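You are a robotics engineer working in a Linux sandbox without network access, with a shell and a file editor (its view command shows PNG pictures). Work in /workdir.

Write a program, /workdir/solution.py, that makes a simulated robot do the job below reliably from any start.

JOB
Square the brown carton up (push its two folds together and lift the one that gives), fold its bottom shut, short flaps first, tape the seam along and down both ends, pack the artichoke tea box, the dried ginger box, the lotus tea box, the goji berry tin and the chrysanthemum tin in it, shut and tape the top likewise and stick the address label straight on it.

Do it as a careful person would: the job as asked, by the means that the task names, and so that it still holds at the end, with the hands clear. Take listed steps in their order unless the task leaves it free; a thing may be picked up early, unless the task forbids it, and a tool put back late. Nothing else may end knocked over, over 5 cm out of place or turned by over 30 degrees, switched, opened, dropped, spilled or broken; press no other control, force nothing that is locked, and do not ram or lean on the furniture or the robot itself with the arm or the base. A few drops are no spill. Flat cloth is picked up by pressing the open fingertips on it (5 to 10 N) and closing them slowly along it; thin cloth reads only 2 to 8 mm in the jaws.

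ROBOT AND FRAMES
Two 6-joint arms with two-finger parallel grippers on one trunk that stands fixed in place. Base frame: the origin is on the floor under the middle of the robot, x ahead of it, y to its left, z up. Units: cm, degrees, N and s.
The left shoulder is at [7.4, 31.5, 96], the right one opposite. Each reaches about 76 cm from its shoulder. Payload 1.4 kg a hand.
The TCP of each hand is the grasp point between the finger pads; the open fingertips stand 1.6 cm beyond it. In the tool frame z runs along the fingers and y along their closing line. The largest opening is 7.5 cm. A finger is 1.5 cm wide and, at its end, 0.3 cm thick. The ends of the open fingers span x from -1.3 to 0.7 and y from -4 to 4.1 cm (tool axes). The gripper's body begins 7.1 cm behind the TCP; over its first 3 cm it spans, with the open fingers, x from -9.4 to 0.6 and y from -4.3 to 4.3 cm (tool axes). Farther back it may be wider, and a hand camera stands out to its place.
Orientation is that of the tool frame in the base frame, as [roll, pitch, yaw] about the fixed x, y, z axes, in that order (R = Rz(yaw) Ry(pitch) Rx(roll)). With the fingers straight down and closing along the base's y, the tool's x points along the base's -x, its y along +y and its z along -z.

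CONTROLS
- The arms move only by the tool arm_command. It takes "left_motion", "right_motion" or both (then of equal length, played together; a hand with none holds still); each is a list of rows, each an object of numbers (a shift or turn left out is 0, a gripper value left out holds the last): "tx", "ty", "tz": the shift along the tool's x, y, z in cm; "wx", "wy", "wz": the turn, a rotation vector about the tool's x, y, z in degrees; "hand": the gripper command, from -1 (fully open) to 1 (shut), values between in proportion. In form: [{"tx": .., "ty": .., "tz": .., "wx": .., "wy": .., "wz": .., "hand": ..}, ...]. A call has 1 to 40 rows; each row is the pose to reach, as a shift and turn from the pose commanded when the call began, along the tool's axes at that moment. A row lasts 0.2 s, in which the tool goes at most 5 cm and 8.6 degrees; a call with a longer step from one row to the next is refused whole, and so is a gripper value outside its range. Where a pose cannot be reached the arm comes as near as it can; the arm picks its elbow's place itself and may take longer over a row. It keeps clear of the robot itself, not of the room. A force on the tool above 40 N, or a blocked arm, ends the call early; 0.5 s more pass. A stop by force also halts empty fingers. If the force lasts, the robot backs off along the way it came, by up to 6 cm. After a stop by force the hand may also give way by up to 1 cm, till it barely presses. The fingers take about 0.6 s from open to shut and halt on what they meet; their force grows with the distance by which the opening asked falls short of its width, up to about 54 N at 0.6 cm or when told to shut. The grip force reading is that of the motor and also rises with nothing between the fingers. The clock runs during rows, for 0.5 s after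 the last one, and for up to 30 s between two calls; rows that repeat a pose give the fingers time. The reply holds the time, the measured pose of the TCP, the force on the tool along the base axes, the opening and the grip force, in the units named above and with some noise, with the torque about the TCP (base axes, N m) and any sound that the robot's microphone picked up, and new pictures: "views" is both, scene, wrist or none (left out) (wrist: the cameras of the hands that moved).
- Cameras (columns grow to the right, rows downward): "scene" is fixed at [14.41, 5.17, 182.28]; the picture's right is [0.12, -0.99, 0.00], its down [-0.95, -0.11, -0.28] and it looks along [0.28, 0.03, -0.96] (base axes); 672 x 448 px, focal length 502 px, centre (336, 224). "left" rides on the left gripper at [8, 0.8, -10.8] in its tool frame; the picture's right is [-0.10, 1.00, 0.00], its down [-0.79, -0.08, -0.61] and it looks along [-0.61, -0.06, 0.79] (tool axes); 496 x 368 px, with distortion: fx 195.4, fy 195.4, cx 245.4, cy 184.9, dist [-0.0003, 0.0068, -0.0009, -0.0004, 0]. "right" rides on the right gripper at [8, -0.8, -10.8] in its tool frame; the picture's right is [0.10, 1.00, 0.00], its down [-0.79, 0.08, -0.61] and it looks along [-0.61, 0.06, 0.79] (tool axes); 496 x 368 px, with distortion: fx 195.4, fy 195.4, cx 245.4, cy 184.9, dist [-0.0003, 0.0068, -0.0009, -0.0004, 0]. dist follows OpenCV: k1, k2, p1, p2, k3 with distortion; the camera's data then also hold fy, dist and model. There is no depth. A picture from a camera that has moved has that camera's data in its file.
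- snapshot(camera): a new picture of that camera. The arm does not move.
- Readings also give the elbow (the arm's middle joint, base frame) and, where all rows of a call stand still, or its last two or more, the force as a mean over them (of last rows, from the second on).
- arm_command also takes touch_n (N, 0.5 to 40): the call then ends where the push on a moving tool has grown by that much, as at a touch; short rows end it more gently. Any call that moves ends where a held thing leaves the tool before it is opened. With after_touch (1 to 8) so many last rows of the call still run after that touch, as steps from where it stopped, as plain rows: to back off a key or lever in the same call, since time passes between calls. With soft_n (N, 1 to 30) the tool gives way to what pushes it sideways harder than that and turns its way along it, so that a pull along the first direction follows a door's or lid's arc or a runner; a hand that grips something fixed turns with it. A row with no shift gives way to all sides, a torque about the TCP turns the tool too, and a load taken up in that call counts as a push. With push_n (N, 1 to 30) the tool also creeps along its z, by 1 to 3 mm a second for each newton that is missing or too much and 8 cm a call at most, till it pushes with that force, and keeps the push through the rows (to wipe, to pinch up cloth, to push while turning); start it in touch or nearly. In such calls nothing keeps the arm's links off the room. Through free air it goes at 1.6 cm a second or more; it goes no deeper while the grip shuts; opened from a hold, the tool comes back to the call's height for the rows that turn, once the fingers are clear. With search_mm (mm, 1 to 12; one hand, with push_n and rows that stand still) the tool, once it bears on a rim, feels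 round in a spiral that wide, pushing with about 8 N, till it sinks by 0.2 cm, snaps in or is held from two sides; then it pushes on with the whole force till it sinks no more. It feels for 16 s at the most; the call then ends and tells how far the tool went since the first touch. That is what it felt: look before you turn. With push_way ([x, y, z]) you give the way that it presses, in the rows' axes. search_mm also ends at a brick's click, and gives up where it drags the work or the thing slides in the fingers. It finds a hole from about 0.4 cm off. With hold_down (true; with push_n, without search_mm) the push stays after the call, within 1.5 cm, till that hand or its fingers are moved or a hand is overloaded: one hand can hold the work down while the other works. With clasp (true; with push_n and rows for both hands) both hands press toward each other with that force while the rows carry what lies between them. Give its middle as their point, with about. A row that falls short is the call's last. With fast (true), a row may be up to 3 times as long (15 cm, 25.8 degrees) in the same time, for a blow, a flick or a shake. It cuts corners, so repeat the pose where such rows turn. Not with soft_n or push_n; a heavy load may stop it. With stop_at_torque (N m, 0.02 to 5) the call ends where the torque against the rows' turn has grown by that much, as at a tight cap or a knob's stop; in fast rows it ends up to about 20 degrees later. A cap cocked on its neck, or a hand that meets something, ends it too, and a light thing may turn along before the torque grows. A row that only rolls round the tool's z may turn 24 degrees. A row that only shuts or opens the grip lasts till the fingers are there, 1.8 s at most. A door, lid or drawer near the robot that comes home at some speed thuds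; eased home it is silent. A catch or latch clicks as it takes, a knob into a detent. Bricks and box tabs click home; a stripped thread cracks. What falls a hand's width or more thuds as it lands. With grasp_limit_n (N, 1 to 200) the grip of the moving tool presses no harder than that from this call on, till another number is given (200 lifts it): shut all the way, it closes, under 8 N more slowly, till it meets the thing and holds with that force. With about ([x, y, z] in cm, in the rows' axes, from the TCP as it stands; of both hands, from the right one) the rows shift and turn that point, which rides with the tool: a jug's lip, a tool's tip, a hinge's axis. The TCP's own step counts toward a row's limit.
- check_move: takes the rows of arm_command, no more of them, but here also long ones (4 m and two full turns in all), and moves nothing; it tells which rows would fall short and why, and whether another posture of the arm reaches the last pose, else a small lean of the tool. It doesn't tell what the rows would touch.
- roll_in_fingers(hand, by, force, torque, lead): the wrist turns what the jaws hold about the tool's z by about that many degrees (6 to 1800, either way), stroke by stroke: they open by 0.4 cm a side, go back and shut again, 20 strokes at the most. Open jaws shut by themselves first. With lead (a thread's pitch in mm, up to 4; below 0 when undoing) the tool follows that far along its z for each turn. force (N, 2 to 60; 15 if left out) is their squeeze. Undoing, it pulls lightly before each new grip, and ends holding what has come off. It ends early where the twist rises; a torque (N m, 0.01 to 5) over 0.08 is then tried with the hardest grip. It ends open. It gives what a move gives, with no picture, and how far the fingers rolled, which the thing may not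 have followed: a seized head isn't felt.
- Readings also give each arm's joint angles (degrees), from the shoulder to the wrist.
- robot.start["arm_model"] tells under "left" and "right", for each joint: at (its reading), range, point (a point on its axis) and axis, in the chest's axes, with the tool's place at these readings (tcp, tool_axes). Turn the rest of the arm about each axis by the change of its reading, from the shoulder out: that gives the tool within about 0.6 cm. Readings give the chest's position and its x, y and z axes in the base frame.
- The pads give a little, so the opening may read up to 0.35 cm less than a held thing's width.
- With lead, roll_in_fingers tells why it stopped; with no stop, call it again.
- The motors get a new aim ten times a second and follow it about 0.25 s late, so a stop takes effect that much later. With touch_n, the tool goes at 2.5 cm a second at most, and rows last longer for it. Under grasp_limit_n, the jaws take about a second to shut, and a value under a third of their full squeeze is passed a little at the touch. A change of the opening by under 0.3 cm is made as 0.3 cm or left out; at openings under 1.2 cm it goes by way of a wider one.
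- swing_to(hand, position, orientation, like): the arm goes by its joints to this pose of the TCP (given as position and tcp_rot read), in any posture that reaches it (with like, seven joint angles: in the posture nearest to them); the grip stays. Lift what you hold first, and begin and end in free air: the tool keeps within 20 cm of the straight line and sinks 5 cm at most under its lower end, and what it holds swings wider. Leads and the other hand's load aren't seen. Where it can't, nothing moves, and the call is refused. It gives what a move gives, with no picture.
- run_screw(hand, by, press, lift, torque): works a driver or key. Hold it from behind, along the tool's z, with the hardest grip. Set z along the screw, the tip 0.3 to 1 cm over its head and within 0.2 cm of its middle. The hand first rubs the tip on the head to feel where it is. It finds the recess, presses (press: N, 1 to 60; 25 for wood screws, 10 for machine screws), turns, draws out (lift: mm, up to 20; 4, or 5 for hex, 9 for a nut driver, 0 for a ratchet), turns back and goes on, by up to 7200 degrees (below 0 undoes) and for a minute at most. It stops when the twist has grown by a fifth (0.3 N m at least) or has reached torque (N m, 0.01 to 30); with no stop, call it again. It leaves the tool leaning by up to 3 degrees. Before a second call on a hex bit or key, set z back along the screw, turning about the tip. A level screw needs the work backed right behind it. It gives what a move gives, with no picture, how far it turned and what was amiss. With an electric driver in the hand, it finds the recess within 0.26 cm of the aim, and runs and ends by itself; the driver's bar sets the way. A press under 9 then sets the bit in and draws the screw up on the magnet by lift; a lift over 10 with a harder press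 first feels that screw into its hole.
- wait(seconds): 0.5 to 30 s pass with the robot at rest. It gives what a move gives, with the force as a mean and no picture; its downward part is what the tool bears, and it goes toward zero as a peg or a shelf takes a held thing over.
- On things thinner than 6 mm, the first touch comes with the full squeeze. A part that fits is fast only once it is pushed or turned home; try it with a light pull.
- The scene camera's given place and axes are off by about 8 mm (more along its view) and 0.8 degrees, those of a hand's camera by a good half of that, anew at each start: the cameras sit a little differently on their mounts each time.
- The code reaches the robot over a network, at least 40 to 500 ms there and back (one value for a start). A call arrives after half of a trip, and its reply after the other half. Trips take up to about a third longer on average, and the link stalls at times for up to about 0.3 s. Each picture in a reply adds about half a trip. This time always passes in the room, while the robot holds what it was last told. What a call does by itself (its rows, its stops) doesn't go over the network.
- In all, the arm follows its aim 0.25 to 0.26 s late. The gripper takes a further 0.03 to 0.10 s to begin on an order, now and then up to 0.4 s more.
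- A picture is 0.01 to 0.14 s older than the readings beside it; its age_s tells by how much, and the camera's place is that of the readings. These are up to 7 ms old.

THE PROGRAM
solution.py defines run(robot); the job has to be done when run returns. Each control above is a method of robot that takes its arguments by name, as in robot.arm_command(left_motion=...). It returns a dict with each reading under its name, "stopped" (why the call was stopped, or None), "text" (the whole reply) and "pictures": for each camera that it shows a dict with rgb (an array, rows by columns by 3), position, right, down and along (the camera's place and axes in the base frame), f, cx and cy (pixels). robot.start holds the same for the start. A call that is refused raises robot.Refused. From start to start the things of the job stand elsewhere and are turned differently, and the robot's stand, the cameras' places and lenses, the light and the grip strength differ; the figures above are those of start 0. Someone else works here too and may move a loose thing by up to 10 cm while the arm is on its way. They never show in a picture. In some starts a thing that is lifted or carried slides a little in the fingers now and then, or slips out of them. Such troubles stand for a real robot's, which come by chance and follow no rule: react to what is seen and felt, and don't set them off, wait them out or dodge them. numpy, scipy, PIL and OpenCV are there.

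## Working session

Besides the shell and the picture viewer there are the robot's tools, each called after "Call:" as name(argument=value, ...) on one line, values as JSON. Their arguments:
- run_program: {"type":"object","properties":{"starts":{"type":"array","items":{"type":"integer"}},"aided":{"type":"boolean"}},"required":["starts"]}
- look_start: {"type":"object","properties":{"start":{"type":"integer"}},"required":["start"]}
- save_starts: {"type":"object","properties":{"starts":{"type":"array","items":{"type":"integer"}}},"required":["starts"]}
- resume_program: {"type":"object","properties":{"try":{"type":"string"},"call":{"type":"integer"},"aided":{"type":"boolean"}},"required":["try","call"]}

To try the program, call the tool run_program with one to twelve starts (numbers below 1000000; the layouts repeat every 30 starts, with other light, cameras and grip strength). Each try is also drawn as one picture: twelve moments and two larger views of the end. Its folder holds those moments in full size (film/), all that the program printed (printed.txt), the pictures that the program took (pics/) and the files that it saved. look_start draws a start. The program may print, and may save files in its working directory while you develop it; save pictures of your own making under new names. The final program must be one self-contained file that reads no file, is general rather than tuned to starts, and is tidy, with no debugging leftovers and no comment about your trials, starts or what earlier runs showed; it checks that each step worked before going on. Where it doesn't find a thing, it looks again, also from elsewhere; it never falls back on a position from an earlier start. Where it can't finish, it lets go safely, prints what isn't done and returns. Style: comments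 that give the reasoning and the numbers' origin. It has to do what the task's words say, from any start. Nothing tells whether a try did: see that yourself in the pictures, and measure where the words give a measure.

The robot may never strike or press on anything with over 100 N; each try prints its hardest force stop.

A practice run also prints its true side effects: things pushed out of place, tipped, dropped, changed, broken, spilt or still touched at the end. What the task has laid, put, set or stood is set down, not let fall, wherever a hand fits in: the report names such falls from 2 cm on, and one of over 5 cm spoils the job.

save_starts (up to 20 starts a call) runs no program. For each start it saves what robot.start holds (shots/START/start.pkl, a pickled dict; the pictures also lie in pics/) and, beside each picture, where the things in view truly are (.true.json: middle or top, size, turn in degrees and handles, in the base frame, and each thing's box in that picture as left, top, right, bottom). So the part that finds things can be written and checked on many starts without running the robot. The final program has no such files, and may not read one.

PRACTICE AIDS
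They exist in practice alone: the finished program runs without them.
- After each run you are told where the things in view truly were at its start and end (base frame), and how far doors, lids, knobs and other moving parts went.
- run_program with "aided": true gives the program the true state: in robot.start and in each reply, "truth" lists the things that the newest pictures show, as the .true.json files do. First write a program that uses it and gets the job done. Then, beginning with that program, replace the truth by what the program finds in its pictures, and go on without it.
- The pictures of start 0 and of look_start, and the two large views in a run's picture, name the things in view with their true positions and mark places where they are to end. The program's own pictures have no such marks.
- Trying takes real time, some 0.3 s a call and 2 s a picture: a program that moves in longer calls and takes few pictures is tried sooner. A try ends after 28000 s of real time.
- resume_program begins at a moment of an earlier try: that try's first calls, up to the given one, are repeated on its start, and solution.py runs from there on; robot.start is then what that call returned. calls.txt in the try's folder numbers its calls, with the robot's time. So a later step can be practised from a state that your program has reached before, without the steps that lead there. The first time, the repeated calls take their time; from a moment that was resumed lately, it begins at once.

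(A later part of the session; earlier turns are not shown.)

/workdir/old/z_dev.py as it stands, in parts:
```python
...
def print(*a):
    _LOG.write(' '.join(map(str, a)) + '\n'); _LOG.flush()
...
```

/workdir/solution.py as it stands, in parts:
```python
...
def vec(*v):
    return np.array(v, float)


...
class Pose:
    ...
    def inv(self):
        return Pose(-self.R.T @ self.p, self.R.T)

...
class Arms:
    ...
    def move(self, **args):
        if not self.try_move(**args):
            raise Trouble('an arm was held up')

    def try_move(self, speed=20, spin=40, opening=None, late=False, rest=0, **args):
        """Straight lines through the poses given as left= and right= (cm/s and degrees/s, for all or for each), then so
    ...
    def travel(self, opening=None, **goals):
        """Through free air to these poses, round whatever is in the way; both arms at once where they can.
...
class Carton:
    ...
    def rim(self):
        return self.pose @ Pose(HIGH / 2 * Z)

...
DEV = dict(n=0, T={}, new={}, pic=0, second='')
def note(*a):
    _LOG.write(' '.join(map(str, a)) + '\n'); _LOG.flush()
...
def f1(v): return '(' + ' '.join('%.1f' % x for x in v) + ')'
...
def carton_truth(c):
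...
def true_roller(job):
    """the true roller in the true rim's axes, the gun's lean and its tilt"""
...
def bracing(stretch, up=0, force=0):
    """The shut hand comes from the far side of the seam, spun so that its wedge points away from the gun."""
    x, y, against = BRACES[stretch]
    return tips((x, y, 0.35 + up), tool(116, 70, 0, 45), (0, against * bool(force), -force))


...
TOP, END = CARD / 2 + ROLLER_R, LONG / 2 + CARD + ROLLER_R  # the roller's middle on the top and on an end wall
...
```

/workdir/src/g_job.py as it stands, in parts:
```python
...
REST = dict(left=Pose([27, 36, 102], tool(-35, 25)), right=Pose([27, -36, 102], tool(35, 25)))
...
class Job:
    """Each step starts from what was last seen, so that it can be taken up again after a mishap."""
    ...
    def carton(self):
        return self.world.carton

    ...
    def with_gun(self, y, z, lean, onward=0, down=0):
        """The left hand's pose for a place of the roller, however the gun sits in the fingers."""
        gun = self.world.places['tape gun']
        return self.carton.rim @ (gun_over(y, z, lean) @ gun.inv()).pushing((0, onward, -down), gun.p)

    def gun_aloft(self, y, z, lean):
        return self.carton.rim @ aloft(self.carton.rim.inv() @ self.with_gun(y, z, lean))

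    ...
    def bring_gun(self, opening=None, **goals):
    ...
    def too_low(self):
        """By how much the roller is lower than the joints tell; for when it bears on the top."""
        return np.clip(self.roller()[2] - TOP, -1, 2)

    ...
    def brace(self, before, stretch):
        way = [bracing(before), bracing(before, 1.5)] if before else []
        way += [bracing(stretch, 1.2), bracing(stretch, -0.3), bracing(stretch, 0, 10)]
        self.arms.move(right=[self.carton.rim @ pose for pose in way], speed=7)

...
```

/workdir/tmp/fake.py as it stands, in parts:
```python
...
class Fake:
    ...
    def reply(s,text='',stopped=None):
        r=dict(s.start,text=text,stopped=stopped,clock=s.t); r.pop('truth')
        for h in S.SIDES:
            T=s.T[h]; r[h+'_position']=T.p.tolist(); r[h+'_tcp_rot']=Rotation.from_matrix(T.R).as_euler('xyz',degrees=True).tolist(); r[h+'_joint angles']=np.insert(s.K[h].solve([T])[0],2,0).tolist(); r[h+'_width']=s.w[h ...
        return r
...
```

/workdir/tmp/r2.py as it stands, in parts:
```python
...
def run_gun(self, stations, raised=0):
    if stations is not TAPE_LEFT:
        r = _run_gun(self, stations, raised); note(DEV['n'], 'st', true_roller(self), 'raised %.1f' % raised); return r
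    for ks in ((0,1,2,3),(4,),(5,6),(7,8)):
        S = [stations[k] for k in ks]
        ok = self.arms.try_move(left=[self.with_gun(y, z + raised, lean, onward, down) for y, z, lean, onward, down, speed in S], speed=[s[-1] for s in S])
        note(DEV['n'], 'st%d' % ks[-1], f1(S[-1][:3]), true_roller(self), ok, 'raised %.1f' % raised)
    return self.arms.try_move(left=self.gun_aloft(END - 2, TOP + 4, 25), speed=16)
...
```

```bash
cd /workdir; cat src/b_arm.py src/c_move.py
```

```text
# ---------------------------------------------------------------- the arms' shape and reach

JOINTS = [0, 1, 3, 4, 5, 6]  # the third of the seven readings belongs to no joint
SQUARE = vec(0, 0, 90, 0, 90, 0)  # the posture with the upper arm upright and the rest pointing ahead
WRIST = vec(-4.45, 0, -16.7)  # where the last two axes cross, in the tool frame (arm model)


def beads(a, b, radius, count):
    """Balls (x, y, z, radius) in a row."""
    return np.c_[np.linspace(a, b, count), np.full(count, radius)]


def hand_balls(opening):
    """The gripper in its tool frame: two wedge-shaped fingers, the body and the camera on its stalk."""
    balls = [beads((8, 0, -10.8), (9, 0, -12.2), 2, 2), beads((1, 0, -13), (6, 0, -13), 1, 3)]
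    for s in (1, -1):
        y = s * opening / 2
        balls += [beads((-0.3, y, 1.1), (-0.3, y + s, -6), 0.8, 5), beads((-1.6, y, -0.8), (-7.6, y + s, -6), 0.8, 5),
                  beads((-8.2, 3.4 * s, -7.8), (-0.7, 3.3 * s, -8.3), 1.6, 4), [(-7.9, 3.4 * s, -7.6, 2.2)]]
    return np.vstack(balls)


class Chain:
    """Kinematics of one arm, from the robot's own arm model. Joint angles come in rows."""

    def __init__(self, start, side):
        model, chest = start['arm_model'][side], np.array(start['chest position'])
        self.zero = np.array(model['at'])[JOINTS]
        self.low, self.high = np.array(model['range'])[JOINTS].T
        self.points = np.array(model['point'])[JOINTS] + chest
        self.axes = np.array([unit(model['axis'][j]) for j in JOINTS])
        self.tcp = Pose(np.array(model['tcp']) + chest, nearest_rotation(np.array(model['tool_axes']).T))
        self.points, self.axes, self.tcp, self.zero = *self.links(SQUARE), self.pose(SQUARE), SQUARE
        _, shoulder, elbow, bend, _, _ = self.points
        wrist = self.tcp @ WRIST
        self.upper, self.fore, self.stub = norm(elbow - shoulder), norm(bend - elbow), norm(wrist - bend)
        self.straight = math.degrees(math.asin((bend - elbow)[2] / self.fore))
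        self.low[2] = self.straight + 10  # the elbow keeps some bend, so that it can still give
        # The links as the scene camera shows them, by the joint that each one follows.
        self.balls = {1: beads(shoulder + 9 * Z, elbow, 4.5, 4),
                      2: beads(elbow + [3, 0, 5], bend, 4, 6),
                      3: beads(wrist + 6 * Z, wrist, 3.6, 2),
                      4: beads(wrist + 3 * X, wrist + 6 * X, 3.4, 2)}

    def frames(self, Q):
        """For each joint, how its link has turned and shifted from the square posture."""
        angles = np.radians(np.atleast_2d(Q) - self.zero)[:, :, None, None]
        R, t, frames = np.eye(3), np.zeros(3), []
        for j, (point, axis) in enumerate(zip(self.points, self.axes)):
            K = np.cross(np.eye(3), axis)
            own = np.eye(3) + np.sin(angles[:, j]) * K + (1 - np.cos(angles[:, j])) * (K @ K)
            t, R = t + (R @ (point - own @ point)[..., None])[..., 0], R @ own
            frames.append((R, t))
        return frames

    def links(self, q):
        frames = self.frames(q)
        return (np.array([R[0] @ point + t[0] for (R, t), point in zip(frames, self.points)]),
                np.array([R[0] @ axis for (R, _), axis in zip(frames, self.axes)]))

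    def poses(self, Q):
        return [Pose(t, R) @ self.tcp for R, t in zip(*self.frames(Q)[-1])]

    def pose(self, q):
        return self.poses(q)[0]

    def solve(self, poses):
        """Joint angles for poses, elbow up. A pose too far away gets a straight elbow."""
        R, wrist = np.array([p.R for p in poses]), np.array([p @ WRIST for p in poses]) - self.points[0]
        base = np.arctan2(wrist[:, 1], wrist[:, 0])
        out = np.c_[np.cos(base), np.sin(base), 0 * base]
        along = R[:, :, 2]
        pitch = np.arctan2(-along[:, 2], (along * out).sum(1))
        sway = np.arcsin(np.clip((along * np.cross(Z, out)).sum(1), -1, 1))
        under = -np.sin(pitch)[:, None] * out - np.cos(pitch)[:, None] * Z
        roll = np.arctan2((np.cross(R[:, :, 0], under) * along).sum(1), (R[:, :, 0] * under).sum(1))
        shoulder = self.points[1] - self.points[0]
        r = np.hypot(*wrist.T[:2]) - shoulder[0] - self.stub * np.cos(pitch)
        z = wrist[:, 2] - shoulder[2] + self.stub * np.sin(pitch)
        bend = np.arccos(np.clip((r * r + z * z - self.upper ** 2 - self.fore ** 2) / (2 * self.upper * self.fore), -1, 1))
        lean = np.arctan2(r, z) - np.arctan2(self.fore * np.sin(bend), self.upper + self.fore * np.cos(bend))
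        elbow = bend + math.radians(self.straight)
        sense = np.sign(self.axes[0, 2])  # the two arms count these three joints as mirror images
        return np.degrees(np.c_[sense * base, lean, elbow, pitch - lean - elbow + np.pi / 2, np.pi / 2 - sense * sway, -sense * roll])

    def margin(self, Q):
        """Degrees left to the nearest joint limit."""
        return np.minimum(Q - self.low, self.high - Q).min(-1)

    def body(self, Q, hand):
        """The arm's balls and those given in the tool frame, as (postures, balls, 4)."""
        frames = self.frames(Q)
        parts = [*self.balls.items(), (5, np.c_[self.tcp @ hand[:, :3], hand[:, 3]])]
        centres = np.concatenate([b[:, :3] @ frames[j][0].transpose(0, 2, 1) + frames[j][1][:, None] for j, b in parts], 1)
        radii = np.concatenate([b[:, 3] for _, b in parts])
        return np.dstack([centres, np.broadcast_to(radii, centres.shape[:2])])


class Block:
    """A box to keep clear of: its middle's pose and its size."""

    def __init__(self, pose, size):
        self.pose, self.half = pose, np.asarray(size, float) / 2

    def gap(self, balls):
        d = abs(self.pose.inv() @ balls[..., :3]) - self.half
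        return (np.linalg.norm(np.maximum(d, 0), axis=-1) + np.minimum(d.max(-1), 0) - balls[..., 3]).min(-1)


def gap_between(a, b):
    """The least gap between two sets of balls, posture by posture."""
    squares = (a[..., :3] ** 2).sum(-1)[:, :, None] + (b[..., :3] ** 2).sum(-1)[:, None] - 2 * a[..., :3] @ b[..., :3].transpose(0, 2, 1)
    return (np.sqrt(np.maximum(squares, 0)) - a[:, :, None, 3] - b[:, None, :, 3]).min((1, 2))


# ---------------------------------------------------------------- moving the arms

STIFFNESS = vec(80, 80, 80, 10, 10, 10)  # N m per radian, from how far the tool gives under a known force
ROW_S = 0.2
CLEAR, APART = 3, 7  # gaps kept on the way: to things, and between the arms (the robot itself halts at 5)


class Trouble(Exception):
    """A step has not worked."""


def other(side):
    return 'right' if side == 'left' else 'left'


class Arms:
    """Moves the arms to poses in the base frame. The joints are soft, so the pose sent (the
    aim) lies beyond the pose wanted (the goal) by what the push and the load will bend them."""

    def __init__(self, robot, obstacles):
        self.robot, self.obstacles, self.reply = robot, obstacles, robot.start
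        self.chain = {s: Chain(robot.start, s) for s in SIDES}
        self.fault = {s: np.zeros(6) for s in SIDES}  # what the joints' readings are off by; the cameras find it
        self.read = {s: self.reading(s) for s in SIDES}
        self.goal, self.aim = dict(self.read), dict(self.read)
        self.adrift = set()  # arms whose aim the robot has changed on its own
        self.load = dict.fromkeys(SIDES)  # a weight as an upward force, and its point in the tool frame
        self.held = dict.fromkeys(SIDES, np.zeros((0, 4)))  # balls in the tool frame
        self.dice = np.random.default_rng(0)

    def call(self, control, **args):
        try:
            self.reply = getattr(self.robot, control)(**args)
        except self.robot.Refused as refusal:
            raise Trouble('the robot has refused a move: %s' % refusal)
        self.read = {s: self.reading(s) for s in SIDES}
        trace(self, control, self.reply)  #D
        return self.reply

    def reading(self, side):
        angles = self.reply[side + '_tcp_rot']
        return Pose(self.reply[side + '_position'], Rotation.from_euler('xyz', angles, degrees=True).as_matrix())

    def pose(self, side):
        """Where the tool truly is."""
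        chain, q = self.chain[side], np.array(self.reply[side + '_joint angles'])[JOINTS]
        read, true = chain.poses([q, q + self.fault[side]])
        return true @ read.inv() @ self.read[side]

    def tip(self, side):
        return self.pose(side) @ TIP

    def width(self, side):
        return self.reply[side + '_width']

    def hand(self, side):
        return np.vstack([hand_balls(self.width(side)), self.held[side]])

    def balls(self, side, pose):
        return self.chain[side].body(self.chain[side].solve([pose]), self.hand(side))

    def aims(self, side, goals):
        chain, aims = self.chain[side], []
        for goal, q in zip(goals, chain.solve(goals)):
            now, bend = chain.pose(q), -self.fault[side]
            for force, at in filter(None, (goal.push, self.load[side])):
                points, axes = chain.links(q)
                bend = bend + np.degrees(np.cross(axes, (now @ at - points) / 100) @ force / STIFFNESS)
            aims.append(chain.pose(q + bend) @ now.inv() @ goal)
        return aims

    def move(self, **args):
        if not self.try_move(**args):
            raise Trouble('an arm was held up')

    def try_move(self, speed=20, spin=40, opening=None, late=False, rest=0, **args):
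        """Straight lines through the poses given as left= and right= (cm/s and degrees/s, for all or for each), then so
        many rows of rest. The fingers take their opening at once, or late. Tells whether the arms went all the way."""
        goals = {s: args.pop(s) for s in SIDES if s in args}
        goals = {s: [g] if isinstance(g, Pose) else g for s, g in goals.items()}
        ways = {s: self.aims(s, g) for s, g in goals.items()}
        rows = {s: [self.aim[s]] for s in ways}
        for k, (pace, rate, _) in enumerate(np.broadcast(speed, spin, range(max(map(len, ways.values()))))):
            legs = {s: (rows[s][-1], way[min(k, len(way) - 1)]) for s, way in ways.items()}
            far, round_ = np.max([a.gap(b) for a, b in legs.values()], axis=0)
            count = max(1, math.ceil(max(far / pace, round_ / rate) / ROW_S - 1e-6))
            for s, (a, b) in legs.items():
                rows[s] += [a.toward(b, (i + 1) / count) for i in range(count)]
        rows = {s: r[1:] + r[-1:] * rest for s, r in rows.items()}
        count = len(next(iter(rows.values())))
        for first in range(0, count, 40):
            part = {s: r[first:first + 40] for s, r in rows.items()}
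            reply = self.call('arm_command', **{s + '_motion': [self.row(s, pose, None if late and k < count - 3 else opening)
                                                                for k, pose in enumerate(part[s], first)] for s in part}, **args)
            self.goal.update({s: goals[s][-1] for s in part})
            self.aim.update({s: part[s][-1] for s in part})
            if reply['stopped'] or 'out of reach' in reply['text']:
                for s in SIDES if reply['stopped'] else part:
                    self.lose_aim(s, part.get(s), reply)
                return False
        return True

    def lose_aim(self, side, rows, reply):
        """After a stop the robot keeps both tools where they are; after a row out of reach, it aims about at that row."""
        short = re.search(r'out of reach[^\n]*?row (\d+)', reply['text'])
        self.goal[side] = self.pose(side)
        if short and not reply['stopped']:
            self.aim[side] = rows[min(max(int(short[1]) - 2, 0), len(rows) - 1)]
        else:
            self.aim[side], = self.aims(side, [self.goal[side]])
        self.adrift.add(side)

    def row(self, side, pose, opening):
        step = self.aim[side].inv() @ pose
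        row = dict(zip(('tx', 'ty', 'tz', 'wx', 'wy', 'wz'), map(float, np.r_[step.p, turn_of(step.R)].round(4))))
        if opening and side in opening:
            row['hand'] = float(np.clip(1 - 2 * opening[side] / 7.5, -1, 1))
        return row

    def grip(self, side, opening, **args):
        """Under a force limit the fingers creep, so this waits till they are there or stand still."""
        for _ in range(5):
            before = self.width(side)
            self.try_move(**{side: self.goal[side]}, opening={side: opening}, rest=2, **args)
            if min(abs(self.width(side) - before) - 0.1, abs(self.width(side) - opening) - 0.5) < 0:
                break
        return self.width(side)

    def wait(self, seconds):
        self.call('wait', seconds=seconds)

    def regain_aim(self, side):
        """Rows count from the robot's aim; swing_to sets that outright. Only in free air."""
        aim, = self.aims(side, [self.goal[side]])
        with contextlib.suppress(Trouble):
            if not self.call('swing_to', hand=side, position=aim.p.tolist(), like=self.reply[side + '_joint angles'],
                             orientation=Rotation.from_matrix(aim.R).as_euler('xyz', degrees=True).tolist())['stopped']:
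                self.aim[side] = aim
                self.adrift.discard(side)
                return
        self.goal[side] = self.pose(side)
        self.aim[side], = self.aims(side, [self.goal[side]])

    def travel(self, opening=None, **goals):
        """Through free air to these poses, round whatever is in the way; both arms at once where they can.
        The fingers move only at the end, lest they shut on something in passing."""
        for _ in range(3):
            for side in sorted(self.adrift & set(goals)):
                self.regain_aim(side)
            blocks = self.obstacles()
            if len(goals) == 2 and self.together(goals, blocks, opening) or self.in_turn(goals, blocks, opening):
                astray = {s for s in goals if self.pose(s).gap(goals[s])[0] > 2.5}  # they come to rest within 1.5 cm of a true aim
                note('ASTRAY', astray) if astray else DEV.update(rest=max(DEV.get('rest', 0), *[self.pose(s).gap(goals[s])[0] for s in goals]))  #D
                if not astray:
                    return
                self.adrift |= astray
            else:  # off what it has met, or in from the end of its reach
                met = self.reply['stopped']
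                for side in sorted(self.adrift & set(goals)):
                    pose = self.pose(side)
                    self.try_move(**{side: pose + (2 * Z if met else 4 * unit(self.chain[side].points[1] - pose.p))}, speed=8)
        raise Trouble('an arm cannot get where it has to go')

    def in_turn(self, goals, blocks, opening):
        order = sorted(goals, key=lambda s: -gap_between(self.balls(s, goals[s]), self.balls(other(s), self.goal[other(s)]))[0])
        return all(self.follow({s: self.route(s, goals[s], blocks, self.balls(other(s), self.goal[other(s)]))}, opening) for s in order)

    def together(self, goals, blocks, opening):
        routes = {s: self.route(s, goals[s], blocks, None) for s in SIDES}
        count = max(rows[-1] for _, rows, _ in routes.values())
        left, right = (self.chain[s].body(resample(*routes[s][:2], count), self.hand(s)) for s in SIDES)
        gaps = gap_between(left, right)
        return gaps.min() > min(APART, gaps[0], gaps[-1]) - 0.5 and self.follow(routes, opening)

    def follow(self, routes, opening):
        count = max(rows[-1] for _, rows, _ in routes.values())
        ways = {s: self.chain[s].poses(resample(Q, rows, count))[1:-1] + [goal] for s, (Q, rows, goal) in routes.items()}
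        return self.try_move(**ways, speed=24, spin=42, opening=opening, late=True)

    def route(self, side, goal, blocks, other_arm):
        """The way on which the joints turn evenly if that is free, else the best of many ways
        over two points in between. Gives postures, the rows it takes to get to each, and the goal."""
        chain, start = self.chain[side], self.goal[side]
        ends = chain.solve([start, goal])
        best = np.linspace(*ends, 4)
        cost, = self.shortfall(side, best[None], blocks, other_arm)
        for spread in (6, 10, 14, 5, 3):
            if cost <= 0:
                break
            shifts = self.dice.normal(0, spread / 2, (40, 2, 3)) + [0, 0, 0.7 * spread]
            if spread > 5:
                bases = [start.toward(goal, share) for pair in self.dice.uniform(0, 0.35, (40, 2)) for share in (pair[0], 1 - pair[1])]
            else:
                bases, shifts = chain.poses(best[1:3]) * 40, shifts - [0, 0, 0.5 * spread]
            vias = chain.solve([base + shift for base, shift in zip(bases, shifts.reshape(-1, 3))])
            vias = np.clip(vias, chain.low + [4, 4, 10, 4, 4, 4], chain.high - 4).reshape(40, 2, 6)
            ways = np.concatenate([np.tile(ends[0], (40, 1, 1)), vias, np.tile(ends[1], (40, 1, 1))], 1)
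            costs = self.shortfall(side, ways, blocks, other_arm)
            pick = np.argmin(costs + 1e-4 * np.linalg.norm(np.diff(ways, axis=1), axis=2).sum(1))
            if costs[pick] < cost:
                best, cost = ways[pick], costs[pick]
        if cost > 0: note('route', side, 'short by %.1f' % cost)  #D
        Q = np.vstack([np.linspace(a, b, 12, endpoint=False) for a, b in zip(best, best[1:])] + [ends[1:]])
        poses = chain.poses(Q)
        steps = [a.gap(b) for a, b in zip(poses, poses[1:])]
        return Q, np.cumsum([0] + [max(far / 4.2, round_ / 7.6, 1e-6) for far, round_ in steps]), goal

    def shortfall(self, side, ways, blocks, other_arm):
        """By how much each way comes too near to anything. Near its ends it may be as near as they are."""
        shares = np.linspace(0, 1, 9, endpoint=False)[:, None]
        Q = (ways[:, :-1, None] * (1 - shares) + ways[:, 1:, None] * shares).reshape(len(ways), -1, 6)
        Q = np.concatenate([Q, ways[:, -1:]], 1)
        balls = self.chain[side].body(Q.reshape(-1, 6), self.hand(side))[:, 4:]
        gaps = [block.gap(balls) - CLEAR for block in blocks]
        if other_arm is not None:
            gaps.append(gap_between(balls, other_arm) - APART)
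        gaps = np.reshape(gaps, (-1, *Q.shape[:2]))
        places = balls[:, :, :3].mean(1).reshape(*Q.shape[:2], 3)
        wanted = np.minimum(0, np.minimum(*(gaps[..., k, None] + 0.1 * np.linalg.norm(places - places[:, k, None], axis=2) for k in (0, -1))))
        return np.maximum(wanted - 0.4 - gaps, 0).max((0, 2))

    def ease(self, side, poses, blocks, hand):
        """How comfortable poses are: the gap to things in cm, or less if a joint is near its end (8 degrees count 1 cm)."""
        chain = self.chain[side]
        Q = chain.solve(poses)
        balls = chain.body(Q, hand)[:, 4:]
        return np.min([chain.margin(Q) / 8] + [block.gap(balls) for block in blocks], axis=0)


def resample(Q, rows, count):
    at = np.linspace(0, rows[-1], max(2, math.ceil(count) + 1))
    return np.column_stack([np.interp(at, rows, q) for q in Q.T])
```

```bash
cd /workdir; cat src/z_dev.py src/e_truth.py; cat fin.sh mk.sh
```

```text
def pack_state(job):
    a, w, e = job.arms, job.world, job.eyes
    def plain(v):
        if isinstance(v, Pose): return ('Pose', v.p, v.R, v.push)
        if isinstance(v, Carton): return ('Carton', {k: plain(x) for k, x in vars(v).items()})
        if isinstance(v, dict): return {k: plain(x) for k, x in v.items()}
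        if isinstance(v, list): return [plain(x) for x in v]
        return v
    d = dict(T=DEV['T'], model={k: DEV['start'][k] for k in ('arm_model', 'chest position')},
             arms={k: getattr(a, k) for k in ('aim', 'goal', 'fault', 'adrift', 'load', 'held', 'read', 'reply')}, world=vars(w),
             eyes={k: getattr(e, k) for k in ('casts', 'mount', 'skew', 'slots', 'cov', 'postures')},
             job={k: v for k, v in vars(job).items() if k not in ('arms', 'world', 'eyes')})
    d['arms']['reply'] = {k: v for k, v in a.reply.items() if k not in ('pictures', 'truth')}
    return dict(n=DEV['n'], blob=base64.b64encode(zlib.compress(pickle.dumps(plain(d)))).decode())
def open_state(s):
    def rich(v):
        if isinstance(v, tuple) and v and isinstance(v[0], str) and v[0] == 'Pose': p = Pose(v[1], v[2]); p.push = v[3]; return p
        if isinstance(v, tuple) and v and isinstance(v[0], str) and v[0] == 'Carton': c = Carton(None); vars(c).update(rich(v[1])); return c
        if isinstance(v, dict): return {k: rich(x) for k, x in v.items()}
        if isinstance(v, list): return [rich(x) for x in v]
        return v
    return dict(rich(pickle.loads(zlib.decompress(base64.b64decode(s['blob'])))), n=s['n'])
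class Resumed:
    def __init__(s, robot, d): s._r = robot; s.start = dict(d['arms']['reply'], **d['model'])
    def __getattr__(s, k): return getattr(s._r, k)
def resumed_job(robot, d):
    robot = Resumed(robot, d); init = Eyes.__init__
    Eyes.__init__ = lambda s, robot, arms, world: vars(s).update(robot=robot, arms=arms, world=world, views=[], seen={}, left_out=set())
    job = Job(robot); Eyes.__init__ = init
    for k in ('arms', 'world', 'eyes'): vars(getattr(job, k)).update(d[k])
    vars(job).update(d['job']); DEV.update(n=d['n'], T=d['T'], start=robot.start)
    return job
def run(robot):
    R = min(RESUME, key=lambda r: abs(r['clock'] - robot.start['clock']) + norm(vec(*r['right']) - robot.start['right_position'])) if robot.start['clock'] > 1 else None
    if R: job = resumed_job(robot, open_state(R['state'])); note('resumed', R['run'], 'clock %.1f, was %.1f' % (robot.start['clock'], R['clock']))
    else: DEV['start'] = robot.start; job = Job(robot)
    if fake(robot): robot.job = job
    t0 = time.process_time()
    try:
        for k, (name, step) in enumerate(job.steps()):
            if R and k < R['step']: continue
            if k >= globals().get('STOP', 99): break
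            job.arms.wait(0.5); r = job.arms.reply
            dump(step=k, name=name, clock=r['clock'], right=r['right_position'], state=pack_state(job))
            note('== %d %s: call %d, clock %.0f, cpu %.1f' % (k, name, DEV['n'], r['clock'], time.process_time() - t0)); job.attempt(step)
        job.arms.wait(0.5); r = job.arms.reply
        dump(step=k if k >= globals().get('STOP', 99) else k + 1, name='end', clock=r['clock'], right=r['right_position'], state=pack_state(job))
        note('== end: call %d, clock %.0f, cpu %.1f' % (DEV['n'], job.arms.reply['clock'], time.process_time() - t0), 'rest %.1f' % DEV.get('rest', 0))
    except Trouble as e:
        note('GAVE UP', e, 'clock %.0f' % job.arms.reply['clock'])
        if fake(robot): raise
        job.give_up()
    except Exception:
        import traceback; note(traceback.format_exc()[-1500:])
        if fake(robot): raise


# ---------------- development layer: logs against the truth, resume ----------------
import json, time, os, pickle, base64, zlib, builtins
np.set_printoptions(suppress=True, linewidth=200)
_LOG = open('log.txt', 'w'); _DAT = open('dat.jsonl', 'w')
DEV = dict(n=0, T={}, new={}, pic=0, second='')
def note(*a):
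    _LOG.write(' '.join(map(str, a)) + '\n'); _LOG.flush()
def digits(vs): return ''.join('?' if v != v else '%d' % np.clip(v * 30, 0, 9) for v in vs)
def f1(v): return '(' + ' '.join('%.1f' % x for x in v) + ')'
def dump(**kw):
    _DAT.write(json.dumps(kw, default=lambda a: a.tolist()) + '\n'); _DAT.flush()
def trace(arms, control, r):
    DEV['n'] += 1
    if r.get('clock', 0) > globals().get('LIMIT', 1500): raise RuntimeError('out of time')
    new = {t['name'].replace('brown carton ', ''): t for t in r.get('truth', [])}
    DEV['new'] = dict(DEV['new'] if control == 'snapshot' else {}, **new); DEV['T'].update(new)
    extra = [l[:260] for l in r['text'].split('\n') if l and not l.startswith(('left_', 'right_', 'chest', 'clock', 'left joints', 'right joints', 'stopped')) and 'stops so far' not in l]
    if control != 'snapshot' and (extra or r['stopped']): note('   >>', DEV['n'], (r['stopped'] or '')[:200], *extra)
    dump(n=DEV['n'], control=control, extra=extra, r={k: v for k, v in r.items() if k not in ('pictures', 'text', 'arm_model')})
def flaps():
    return ' '.join('%s=%.0f' % (''.join(w[0] for w in n.split()), t['now']) for n, t in DEV['T'].items() if 'now' in t and (n == 'back wall' and abs(t['now'] - 90) > 4 or 'flap' in n and abs(t['now']) > 5 and abs(t['now'] - 90) > 1.5))
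def carton_truth(c):
    T = DEV['T']; t = T['brown carton']; c = c.copy(); second = c.flaps['lower', 'near'] > 45
    yaw = yaw_of(c.place) + wrap(t['yaw'] + 90 - yaw_of(c.place), 180); R = turn(yaw * Z)
    for n in ('left wall', 'right wall', 'back wall'):
        if n in DEV['new'] or n in T and n == 'back wall': c.shear = 180 - T[n]['now'] if n == 'back wall' else T[n]['now']; break
    if second: c.shear = 90
    p = vec(*t['centre']) + R @ (-7.5 * cos(c.shear) * Y + (0 if c.lying else (-1 if second else 1) * (7.5 * sin(c.shear) + .175)) * X)
    c.place = spot(*p[:2], yaw)
    for wall, n in dict(left='left', right='right', near='back' if second else 'front', far='front' if second else 'back').items():
        k = '%s %s flap' % (n, 'top' if second else 'bottom')
        if k in T: c.flaps['upper', wall] = T[k]['now']
    return c
def thing_truth(name):
    t = DEV['T'].get({'tape gun': 'red tape gun'}.get(name, name))
    return t and Pose(t['centre'], turn(t['yaw'] * Z)) @ {'tape gun': Pose([14.1, -4.9, 0]), 'address label': Pose(R=turn(90 * Z))}.get(name, Pose())
def off_truth(k):
    if 'brown carton' not in DEV['T']: return ''
    t = carton_truth(k).place
    return 'D%s t%.0f' % (f1([*(k.place.inv() @ t.p)[:2], wrap(yaw_of(t) - yaw_of(k.place))]), DEV['T']['brown carton']['tilt'])
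def show(job, tag, *more):
    a, o = job.arms, '%d %s' % (DEV['n'], tag)
    for h in SIDES:
        e = a.tip(h) - a.goal[h] @ TIP
        if a.goal[h].gap(REST[h])[0] > 1: o += ' |%s%s' % (h[0], f1(job.carton.place.R.T @ e)) + (' w%.2f' % a.width(h) if .1 < a.width(h) < 7.3 else '')
    o += ' ' + off_truth(job.carton)
    for m in more:
        if m in DEV['T']: t = DEV['T'][m]; o += ' %s y%.0f t%.0f' % (f1(job.carton.place.inv() @ vec(*t['centre'])), wrap(t['yaw'] - yaw_of(job.carton.place) - 90, 180), t['tilt'])
    note(o, flaps(), *[m for m in more if m not in DEV['T']])
def show_look(job, name):
    e, c = job.eyes, job.carton; o = '%d  see %s q%.2f/%d %s' % (DEV['n'], name[:6], e.quality(name), e.seen.get(name, (0, 0))[1], DEV['second'] if DEV['second'][-1:] != '2' else '')
    if name == 'carton':
        o += ' %s sh%.0f f%s %s %s' % (f1([*c.place.p[:2], yaw_of(c.place)]), c.shear, str([round(c.flaps['upper', w]) for w in OUT]).replace(', ', ','), off_truth(c), flaps())
    elif name in job.world.holder: g = job.world.places[name] @ GUN_GRIP; o += ' slid' + f1([*g.p, *turn_of(g.R)])
    else:
        p, t = e.place(name), thing_truth(name); o += ' ' + f1([*p.p, yaw_of(p)]) + (' D' + f1([*(t.p - p.p), wrap(yaw_of(t) - yaw_of(p), 180) * (name not in TINS)]) if t else '')
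    note(o)
def film(job, *cams, always=False):
    if not always and not globals().get('FILM'): return
    for c in cams or ['scene']:
        trace(job.arms, 'snapshot', job.arms.robot.snapshot(camera=c)); dump(pic=c, n=DEV['n'], tag='film', expect=expected(job.world))
def expected(w):
    w = w.carton; return w and dict(p=w.place.p, yaw=yaw_of(w.place), lying=w.lying, shear=w.shear, flaps=list(w.flaps.values()))
def fake(robot): return hasattr(type(robot), 'FAKE')
def true_roller(job):
    """the true roller in the true rim's axes, the gun's lean and its tilt"""
    t = DEV['T'].get('red tape gun')
    if not t or 'brown carton' not in DEV['T']: return ''
    rim = carton_truth(job.carton).rim; c, h = rim.inv() @ vec(*t['centre']), rim.inv() @ vec(*t['handles'][0]); d = h - c
    own = vec(-9.4, -1.8); lean = math.degrees(math.atan2(d[1], d[2])) - math.degrees(math.atan2(1.8, 9.4))
    r = c + gun_over(0, 0, lean).R @ vec(14.1, -4.9, 0)
    g = job.carton.rim.inv() @ job.eyes.place('tape gun')
    return 'bel%s %.0f true%s %.0f t%.0f' % (f1(g.p), math.degrees(math.atan2(-g.R[1, 0], -g.R[2, 0])), f1(r), lean, t['tilt'])
#!/bin/bash
# fin.sh : the final build, without the development layer
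cd /workdir; cat src/a_doc.py src/a_geom.py src/b_arm.py src/c_move.py src/d_things.py src/e_see.py src/e_fit.py src/f_poses.py src/g_job.py src/z_run.py | grep -v '#D$' > ${OUT:-solution.py}
python3 - ${OUT:-solution.py} <<'P'
import sys,ast,builtins,re
src=open(sys.argv[1]).read(); t=ast.parse(src)
stored={n.id for n in ast.walk(t) if isinstance(n,ast.Name) and not isinstance(n.ctx,ast.Load)}|{n.name for n in ast.walk(t) if isinstance(n,(ast.FunctionDef,ast.ClassDef))}|{n.arg for n in ast.walk(t) if isinstance(n,ast.arg)}|{(a.asname or a.name) for n in ast.walk(t) if isinstance(n,(ast.Import,ast.ImportFrom)) for a in n.names}|{n.name for n in ast.walk(t) if isinstance(n,ast.ExceptHandler)}
used={n.id for n in ast.walk(t) if isinstance(n,ast.Name) and isinstance(n.ctx,ast.Load)}|{n.attr for n in ast.walk(t) if isinstance(n,ast.Attribute) and isinstance(n.ctx,ast.Load)}
print('undefined:',{n.id for n in ast.walk(t) if isinstance(n,ast.Name)}-stored-set(dir(builtins)))
print('unused:',sorted(n for n in stored-used if n and not n.startswith('_')), 'lines',src.count('\n'),'longest',max(map(len,src.split('\n'))))
P
#!/bin/bash
# mk.sh [extra files]: development build
cd /workdir; cat src/a_geom.py src/b_arm.py src/c_move.py src/d_things.py src/e_see.py src/e_fit.py src/e_truth.py src/f_poses.py src/g_job.py "$@" src/z_dev.py > ${OUT:-solution.py}
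```

```bash
cd /workdir; ls runs | tail -12; for r in runs/04[2-5]*; do echo "## $r"; grep -E "^--| st|heard|tail|tape [0-9]|slid|TROUB|ran " $r/log.txt | cut -c1-200 | head -70; done
```

```text
039_start110
039_start91
039_start92
039_start93
039_start97
039_start98
040_start104
041_start92
042_start104
043_start104
044_start92
045_start98
## runs/042_start104
142  see tape g q0.77/130  slid(0.1 -0.1 0.2 -0.0 -0.2 0.2)
   >> 143  heard: rip
   >> 144  heard: rip, rip, snap
152  see tape g q0.73/121  slid(0.1 -0.1 0.3 -0.1 -0.4 0.4)
   >> 154  heard: rip, rip, rip
155 st bel(-0.0 -10.1 1.5) 10 true(-0.6 -9.7 1.4) 9 t90 raised 0.0
155 ran right |l(0.1 -0.3 0.0) w2.19 |r(0.1 0.0 0.1) D(-0.4 0.9 1.9) t90  (-0.0 -10.1 1.5)
   >> 157  heard: rip, rip, rip, rip
157 st bel(0.3 8.7 1.1) 50 true(-0.6 8.7 1.4) 50 t91 raised 0.0
157 ran top |l(0.0 0.2 0.2) w2.19 |r(0.2 0.1 0.1) D(-0.4 0.9 1.9) t90  (0.3 8.7 1.1)
   >> 159  heard: snap
-- lean 86 push 8 yaw 0
161 st bel(-0.7 11.9 -7.2) 84 true(-0.6 12.6 -7.0) 85 t91 yaw gun -133.0 carton -129.0 (-5.6 -0.7 -1.5) [-9.4, 72.2, 0.0, 66.0, -47.6, 26.5, 83.9]
-- lean 86 push 11 yaw 0
   >> 164  heard: rip
164 st bel(-1.4 11.0 -7.1) 84 true(1.1 12.7 -7.0) 85 t91 yaw gun -135.0 carton -126.0 (-2.5 4.9 -2.8) [-8.9, 72.0, 0.0, 66.0, -46.9, 24.8, 83.8]
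   >> 165  heard: snap
-- lean 93 push 8 yaw 0
   >> 167  heard: rip, rip
167 st bel(-1.3 11.1 -7.6) 90 true(1.2 12.6 -7.7) 90 t91 yaw gun -135.0 carton -126.0 (-3.9 0.3 0.2) [-9.2, 78.6, 0.0, 61.3, -52.0, 24.9, 92.1]
   >> 168  heard: snap
-- lean 86 push 8 yaw 4
   >> 170  heard: rip, rip
170 st bel(-1.2 11.1 -7.2) 85 true(0.2 12.7 -7.2) 85 t91 yaw gun -131.0 carton -126.0 (-2.7 3.2 -2.6) [-9.7, 68.1, 0.0, 75.5, -52.7, 28.5, 84.2]
   >> 171  heard: snap
-- lean 86 push 8 yaw -4
   >> 173  heard: rip, rip
173 st bel(-1.1 11.1 -7.3) 84 true(2.2 12.6 -7.3) 85 t91 yaw gun -139.0 carton -126.0 (4.8 9.9 -7.2) [-8.0, 77.1, 0.0, 55.4, -41.6, 22.2, 83.7]
   >> 174  heard: snap
-- lean 86 push 5 yaw 0
   >> 176  heard: rip
176 st bel(-1.0 11.2 -7.3) 84 true(1.3 12.7 -7.2) 85 t91 yaw gun -135.0 carton -126.0 (-2.4 0.3 -2.1) [-8.9, 72.1, 0.0, 66.4, -47.5, 25.7, 83.6]
   >> 177  heard: snap
-- lean 80 push 8 yaw 0
179 st bel(-1.6 10.5 -7.0) 80 true(1.0 12.7 -7.0) 80 t90 yaw gun -138.0 carton -126.0 (4.0 8.7 -6.9) [-8.2, 66.8, 0.0, 70.2, -42.9, 25.0, 76.8]
-- lean 86 push 8 yaw 0
182 st bel(-1.6 10.4 -7.2) 85 true(1.2 12.7 -7.3) 85 t91 yaw gun -139.0 carton -126.0 (0.5 4.9 -4.0) [-8.4, 72.3, 0.0, 66.0, -46.8, 24.2, 84.0]
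184 ran left |l(0.1 0.0 0.9) w2.19 |r(0.1 0.1 0.1) D(-0.9 -0.1 5.9) t90  (-15.9 10.8 6.7)
  tail right 899999988881000
  tail left 000455555550000
tape 7778777777777787777777 055045 999999
TROUBLE the tape does not cover the seam and both ends
## runs/043_start104
142  see tape g q0.78/132  slid(0.1 -0.0 0.2 -0.2 -0.2 0.2)
   >> 143  heard: rip
   >> 144  heard: rip, rip, snap
152  see tape g q0.78/121  slid(0.3 -0.1 0.4 -0.4 -1.3 0.6)
   >> 154  heard: rip, rip, rip
155 st bel(0.2 -10.1 1.6) 10 true(-0.3 -10.0 1.5) 10 t90 raised 0.0
155 ran right |l(0.2 -0.2 0.2) w2.19 |r(0.2 0.1 0.1) D(-0.5 0.8 1.9) t90  (0.2 -10.1 1.6)
   >> 157  heard: rip, rip, rip, rip
157 st bel(0.4 8.7 1.2) 50 true(-0.4 9.0 1.4) 50 t91 raised 0.2
157 ran top |l(0.2 0.2 0.1) w2.19 |r(0.1 0.1 0.1) D(-0.5 0.8 1.9) t90  (0.4 8.7 1.2)
159 st3 (13.8 -1.6 94.0) bel(0.2 13.9 -1.5) 91 true(-0.6 14.2 -1.4) 92 t85 True raised -0.2
160 st4 (12.6 -1.6 94.0) bel(-0.6 12.0 -1.7) 92 true(-1.1 12.8 -1.7) 92 t85 True raised -0.2
   >> 161  heard: snap, rip
161 st6 (12.6 -5.3 92.0) bel(-0.4 12.0 -5.8) 90 true(-0.5 12.6 -5.8) 90 t85 True raised -0.2
   >> 162  heard: snap
162 st8 (15.6 7.0 45.0) bel(0.5 16.4 6.9) 43 true(-0.1 16.9 6.9) 44 t92 True raised -0.2
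163 ran left |l(0.0 0.0 0.0) w2.19 |r(0.1 0.1 0.1) D(-0.5 0.9 2.9) t90  (-14.5 11.2 5.8)
TROUBLE the roller has left its way
## runs/044_start92
142  see tape g q0.81/141  slid(0.0 0.0 0.0 0.0 -0.4 0.4)
   >> 143  heard: rip
   >> 144  heard: rip, snap
152  see tape g q0.77/122  slid(-0.0 0.0 0.2 0.1 -0.8 0.5)
   >> 154  heard: rip, rip, rip
155 st bel(-0.1 -10.2 1.5) 10 true(-0.2 -10.2 1.5) 10 t90 raised 0.0
155 ran right |l(-0.0 -0.2 0.1) w2.18 |r(0.3 0.0 0.2) D(1.1 -0.8 -1.2) t90  (-0.1 -10.2 1.5)
   >> 157  heard: rip, rip, rip, rip
157 st bel(0.1 8.9 0.6) 50 true(0.6 8.5 1.5) 51 t90 raised 0.1
157 ran top |l(-0.0 0.3 -0.4) w2.18 |r(0.1 0.1 0.2) D(1.1 -0.8 -1.2) t90  (0.1 8.9 0.6)
159 st3 (13.8 -1.6 94.0) bel(-0.0 13.8 -2.1) 92 true(1.2 14.0 -1.1) 93 t84 True raised -0.8
   >> 160  heard: rip
160 st4 (12.6 -1.6 94.0) bel(-0.9 11.9 -2.4) 93 true(0.6 12.7 -1.7) 94 t84 True raised -0.8
   >> 161  heard: rip
161 st6 (12.6 -5.3 92.0) bel(-0.7 11.8 -6.5) 91 true(0.6 12.7 -5.5) 91 t84 True raised -0.8
   >> 162  heard: snap
162 st8 (15.6 7.0 45.0) bel(0.4 16.1 6.2) 44 true(0.6 16.1 6.8) 45 t91 True raised -0.8
163 ran left |l(0.3 0.2 0.7) w2.18 |r(0.2 0.0 0.2) D(1.1 -0.8 -1.2) t90  (-15.7 10.9 6.5)
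  tail right 999988787770000
  tail left 877777777776000
tape 6776655676667766555776 877777 999987
## runs/045_start98
418  see tape g q0.80/115  slid(0.1 0.0 0.2 0.1 -0.8 -0.0)
   >> 420  heard: rip, rip, snap
428  see tape g q0.72/100  slid(0.1 0.0 0.3 0.0 -1.1 0.3)
   >> 430  heard: rip, rip, rip
431 st bel(-0.4 -9.8 1.2) 9 true(-0.3 -9.9 1.4) 9 t90 raised 0.0
431 ran right |l(-0.2 -0.1 -0.3) w2.20 |r(-0.0 0.1 0.1) D(0.4 0.5 -0.3) t90  (-0.4 -9.8 1.2)
   >> 433  heard: rip, rip, rip, rip
433 st bel(0.3 8.9 0.8) 49 true(-0.4 8.6 1.5) 50 t91 raised -0.2
433 ran top |l(0.1 0.3 0.2) w2.20 |r(0.0 0.1 0.1) D(0.4 0.5 -0.3) t90  (0.3 8.9 0.8)
435 st3 (13.8 -1.6 94.0) bel(0.0 13.8 -2.2) 92 true(-0.6 13.8 -1.6) 93 t84 True raised -0.6
436 st4 (12.6 -1.6 94.0) bel(-0.9 12.1 -2.1) 93 true(-1.2 12.5 -1.6) 93 t85 True raised -0.6
   >> 437  heard: snap, rip, snap, rip
437 st6 (12.6 -5.3 92.0) bel(-0.7 12.1 -6.4) 90 true(-1.0 12.6 -5.8) 91 t84 True raised -0.6
   >> 438  heard: snap
438 st8 (15.6 7.0 45.0) bel(0.3 16.2 6.4) 43 true(-0.9 16.2 6.9) 44 t91 True raised -0.6
439 ran left |l(0.3 -0.0 0.1) w2.20 |r(0.1 0.1 0.1) D(0.4 0.5 -0.3) t90  (-15.9 10.7 6.0)
  tail right 999989888999999
  tail left 000000027666778
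tape 7777777777767777777767 000000 998898
TROUBLE the tape does not cover the seam and both ends
```

```bash
cd /workdir; grep -n "ROLLER_R\|^LONG\|GUN_BALLS\|GUN_WEIGHT\|^GUN\|HIGH =" src/d_things.py src/a_geom.py | head; sed -n '/^GUN/,+14p' src/d_things.py | head -50; python3 - <<'P'
import json
for run,ns in (('043_start104',(157,159,160,161)),('044_start92',(159,160,161)),('045_start98',(435,436,437))):
    for l in open('runs/%s/dat.jsonl'%run):
        d=json.loads(l)
        if d.get('n') in ns and 'r' in d:
            T={t['name']:t for t in d['r'].get('truth',[])}
            g=T.get('red tape gun'); c=T.get('brown carton')
            print(run,d['n'],{k:g[k] for k in g if k not in('name','box','size')}, c['yaw'], c['tilt'], c['centre'], d['r']['left_wrist_force'])
print(list(T))
P
```

```text
src/d_things.py:6:LONG, WIDE, HIGH, FLAP, CARD = 22.0, 15.0, 10.1, 7.6, 0.35  # the carton: inside length and width, walls, flaps, card
src/d_things.py:115:ROLLER_R, GUN_HALF = 1.25, 2.9
src/d_things.py:116:GUN_BLOCKS = [((-10.5, 5.9, 0), (10.6, 10.6, 5.8)), ((-2.1, 0.9, 0), (6.8, 4.4, 5.8)), ((-23, 3.1, 0), (13, 2.4, 3))]
src/d_things.py:117:GUN_BALLS = np.vstack([beads((0, 0, -1.6), (0, 0, 1.6), ROLLER_R, 2), beads((-3, 1, -1.2), (-3, 1, 1.2), 1.7, 2),
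src/d_things.py:120:GUN_WEIGHT, GUN_BALANCE = 4.9, vec(-15.5, 3.8, 0)
GUN_BLOCKS = [((-10.5, 5.9, 0), (10.6, 10.6, 5.8)), ((-2.1, 0.9, 0), (6.8, 4.4, 5.8)), ((-23, 3.1, 0), (13, 2.4, 3))]
GUN_BALLS = np.vstack([beads((0, 0, -1.6), (0, 0, 1.6), ROLLER_R, 2), beads((-3, 1, -1.2), (-3, 1, 1.2), 1.7, 2),
                       beads((-17, 3.1, 0), (-28.5, 3.1, 0), 1.6, 5),
                       [(-10.4 + 2.4 * cos(a), 6 + 2.4 * sin(a), 0, 3) for a in range(0, 360, 60)]])
GUN_WEIGHT, GUN_BALANCE = 4.9, vec(-15.5, 3.8, 0)

BOX, TIN = vec(7.8, 4.6, 4.0), vec(5.3, 5.3, 4.0)
GOODS = {'artichoke tea box': BOX, 'dried ginger box': BOX, 'lotus tea box': BOX, 'goji berry tin': TIN, 'chrysanthemum tin': TIN}
GRIPPED = {'tape gun': 2.2, 'address label': 0, **{name: size[1] for name, size in GOODS.items()}}  # the opening that holds each
BOARD_TOP = TABLE + 0.8  # the goods stand on a cutting board

# The label's axes: from its middle, x along it into the feeder.
LABEL = vec(11.4, 7.6, 0.04)
LABEL_TOP = TABLE + 7.5
FEEDER, FEEDER_PLACE = vec(10.7, 11.9, 7.3), Pose([2.95, 0, -3.85])
043_start104 157 {'centre': [57.0, 12.9, 105.9], 'yaw': -130.0, 'tilt': 91, 'foot_top_z': [91.3, 120.5], 'handles': [[62.3, 19.3, 110.5]]} -130.0 90 [40.9, 5.0, 86.6] [-7.3, -0.8, -1.0]
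043_start104 159 {'centre': [64.8, 21.7, 94.7], 'yaw': -131.0, 'tilt': 85, 'foot_top_z': [87.6, 101.8], 'handles': [[70.8, 28.8, 92.6]]} -130.0 90 [40.9, 5.0, 86.6] [-7.4, -1.8, -1.0]
043_start104 160 {'centre': [63.6, 21.0, 94.3], 'yaw': -132.0, 'tilt': 85, 'foot_top_z': [87.0, 101.5], 'handles': [[69.7, 28.0, 92.1]]} -130.0 90 [40.9, 5.0, 86.7] [-1.8, 3.4, -2.9]
043_start104 161 {'centre': [63.6, 20.7, 90.8], 'yaw': -132.0, 'tilt': 85, 'foot_top_z': [84.2, 97.4], 'handles': [[69.7, 27.8, 89.0]]} -129.0 90 [40.9, 5.0, 86.6] [-0.5, 3.5, -3.3]
044_start92 159 {'centre': [64.0, 20.7, 94.7], 'yaw': -131.0, 'tilt': 84, 'foot_top_z': [87.2, 102.1], 'handles': [[69.9, 27.8, 92.4]]} -129.0 90 [39.0, 4.7, 86.6] [-1.2, -0.8, -2.8]
044_start92 160 {'centre': [62.7, 20.0, 93.9], 'yaw': -133.0, 'tilt': 84, 'foot_top_z': [86.2, 101.7], 'handles': [[68.8, 26.9, 91.5]]} -129.0 90 [39.0, 4.6, 86.7] [4.0, 4.5, -5.1]
044_start92 161 {'centre': [62.7, 19.8, 90.7], 'yaw': -132.0, 'tilt': 84, 'foot_top_z': [83.8, 97.7], 'handles': [[68.8, 26.8, 88.7]]} -129.0 90 [39.0, 4.6, 86.6] [-3.4, 2.0, -2.1]
045_start98 435 {'centre': [59.8, 28.4, 86.9], 'yaw': -125.0, 'tilt': 84, 'foot_top_z': [79.6, 94.2], 'handles': [[64.9, 36.1, 84.7]]} -125.0 90 [50.0, 0.9, 79.2] [-3.1, -0.3, -2.7]
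045_start98 436 {'centre': [58.6, 27.7, 86.8], 'yaw': -126.0, 'tilt': 85, 'foot_top_z': [79.4, 94.1], 'handles': [[64.0, 35.3, 84.5]]} -125.0 90 [50.0, 0.9, 79.2] [6.5, 7.0, -6.6]
045_start98 437 {'centre': [58.7, 27.5, 83.2], 'yaw': -126.0, 'tilt': 84, 'foot_top_z': [76.4, 90.0], 'handles': [[64.0, 35.1, 81.3]]} -125.0 90 [50.0, 0.9, 79.2] [1.0, 4.2, -3.0]
['brown carton', 'address label', 'brown carton right top flap', 'red tape gun', 'brown carton right wall', 'herb order board', 'brown carton front top flap', 'brown carton back top flap', 'brown carton back wall', 'brown carton left top flap', 'orange baby t-shirt', 'label feeder', 'carton leaflet']
```

```bash
cd /workdir; cat > tmp/e2.py <<'P'
def step_gun(self, S, raised, tag=''):
    for y, z, lean, onward, down, speed in S:
        ok = self.arms.try_move(left=self.with_gun(y, z + raised, lean, onward, down), speed=speed)
        note(DEV['n'], 'st', f1((y, z, lean)), true_roller(self), '' if ok else 'STOP', f1(self.carton.rim.R.T @ vec(*self.arms.reply['left_wrist_force'])), tag)
def follow_carton(self):
    t = carton_truth(self.carton).place
    if 'ref' not in DEV: DEV['ref'] = t.inv() @ self.carton.place
    self.carton.place = t @ DEV['ref']
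def down_wall(lean, first, push=6.5, last=-6.5):
    return [(END + 1.2, first, lean, 0, 0, 8), (END, first, lean, -push, 0, 5)] + [(END, z, lean, -push, 1.5, 4) for z in np.arange(first - 1.2, last, -1.2)] + [(END + 2, last + 1, lean, 0, 0, 8)]
TOPS = [(9, TOP, 68, 0, 5, 8), (10, TOP, 78, 0, 0, 8), (END + 1.2, TOP, 90, 0, 0, 8)]
PASSES = [('base', TOPS + down_wall(93, -1.6)),
          ('lean 102', TOPS + down_wall(102, -1.6)),
          ('deep first', TOPS + down_wall(93, -5.2, last=-7.7)),
          ('near corner', [(9, TOP, 68, 0, 5, 8), (10, TOP, 74, 0, 5, 8), (10.6, TOP + 0.3, 80, 0, 0, 8), (END + 1.2, TOP, 90, 0, 0, 8)] + down_wall(93, -0.6)),
          ('lean 86', TOPS + down_wall(86, -1.6))]
def lay_strip(self):
    arms = self.arms
    self.bring_gun(dict(right=0), left=self.gun_aloft(2, TOP + 4, 22), right=self.carton.rim @ bracing('right', 3))
    self.brace(None, 'left')
    follow_carton(self)
    for k, (name, S) in enumerate(PASSES):
        note('--', name)
        if k: self.bring_gun(left=self.gun_aloft(2, TOP + 4, 22)); follow_carton(self)
        self.run_gun([(2, TOP + 3, 22, 0, 0, 10), (2, TOP, 22, 0, 6, 4), (5, TOP, 36, 1, 6, 8), (8, TOP, 52, 0.5, 6, 8)])
        raised = self.too_low(); note(DEV['n'], 'st top', true_roller(self), 'raised %.1f' % raised)
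        step_gun(self, S, raised)
        arms.try_move(left=[self.with_gun(END + 3, 7, 45), self.gun_aloft(END - 2, TOP + 4, 25)], speed=16)
        note(DEV['n'], 'st lifted')
    note('-- flat')
    self.bring_gun(left=self.gun_aloft(2, TOP + 4, 22)); follow_carton(self)
    self.run_gun([(3, TOP + 3, 15, 0, 0, 10), (3, TOP, 15, 0, 6, 4), (9, TOP, 12, 1, 6, 6)])
    arms.move(right=[self.carton.rim @ bracing('left', up) for up in (0, 3)], speed=8)
    arms.travel(right=REST['right'])
    step_gun(self, [(9, TOP, lean, 0, 6, 4) for lean in range(8, -30, -4)], 0)
    raise RuntimeError('done')
Job.lay_strip = lay_strip
ATTEMPTS = 1
P
(cat tmp/r.py tmp/e2.py; echo "_steps=Job.steps
Job.steps=lambda s:[(n,f) for k,(n,f) in enumerate(_steps(s))][:5 if DEV['n']<200 else 14]") > tmp/r2.py; ./mk.sh tmp/r2.py; python3 -c "import ast;ast.parse(open('solution.py').read())"; grep -n "def approach" -A14 src/g_job.py; grep -n "^REST" src/*.py
```

```text
86:    def approach(self, opening=None, scan=(), **goals):
87-        """Go to poses near the carton and look at it from there."""
88-        place = self.carton.place
89-        self.arms.travel(opening, **goals)
90-        self.see(scan=scan)
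91-        far, round_ = place.gap(self.carton.place)
92-        if far > 3 or round_ > 12:
93-            raise Trouble('the carton has moved')
94-
95-    def reach_for(self, name, side, opening, choose_way):
96-        """Bring the open fingers round a thing, again if it has been moved meanwhile.
97-        The way there, in the thing's axes, starts where the hand looks at it and ends in the grip. Gives the grip."""
98-        arms = self.arms
99-        for _ in range(5):
100-            *lead, grip = choose_way()
src/g_job.py:5:REST = dict(left=Pose([27, 36, 102], tool(-35, 25)), right=Pose([27, -36, 102], tool(35, 25)))
```

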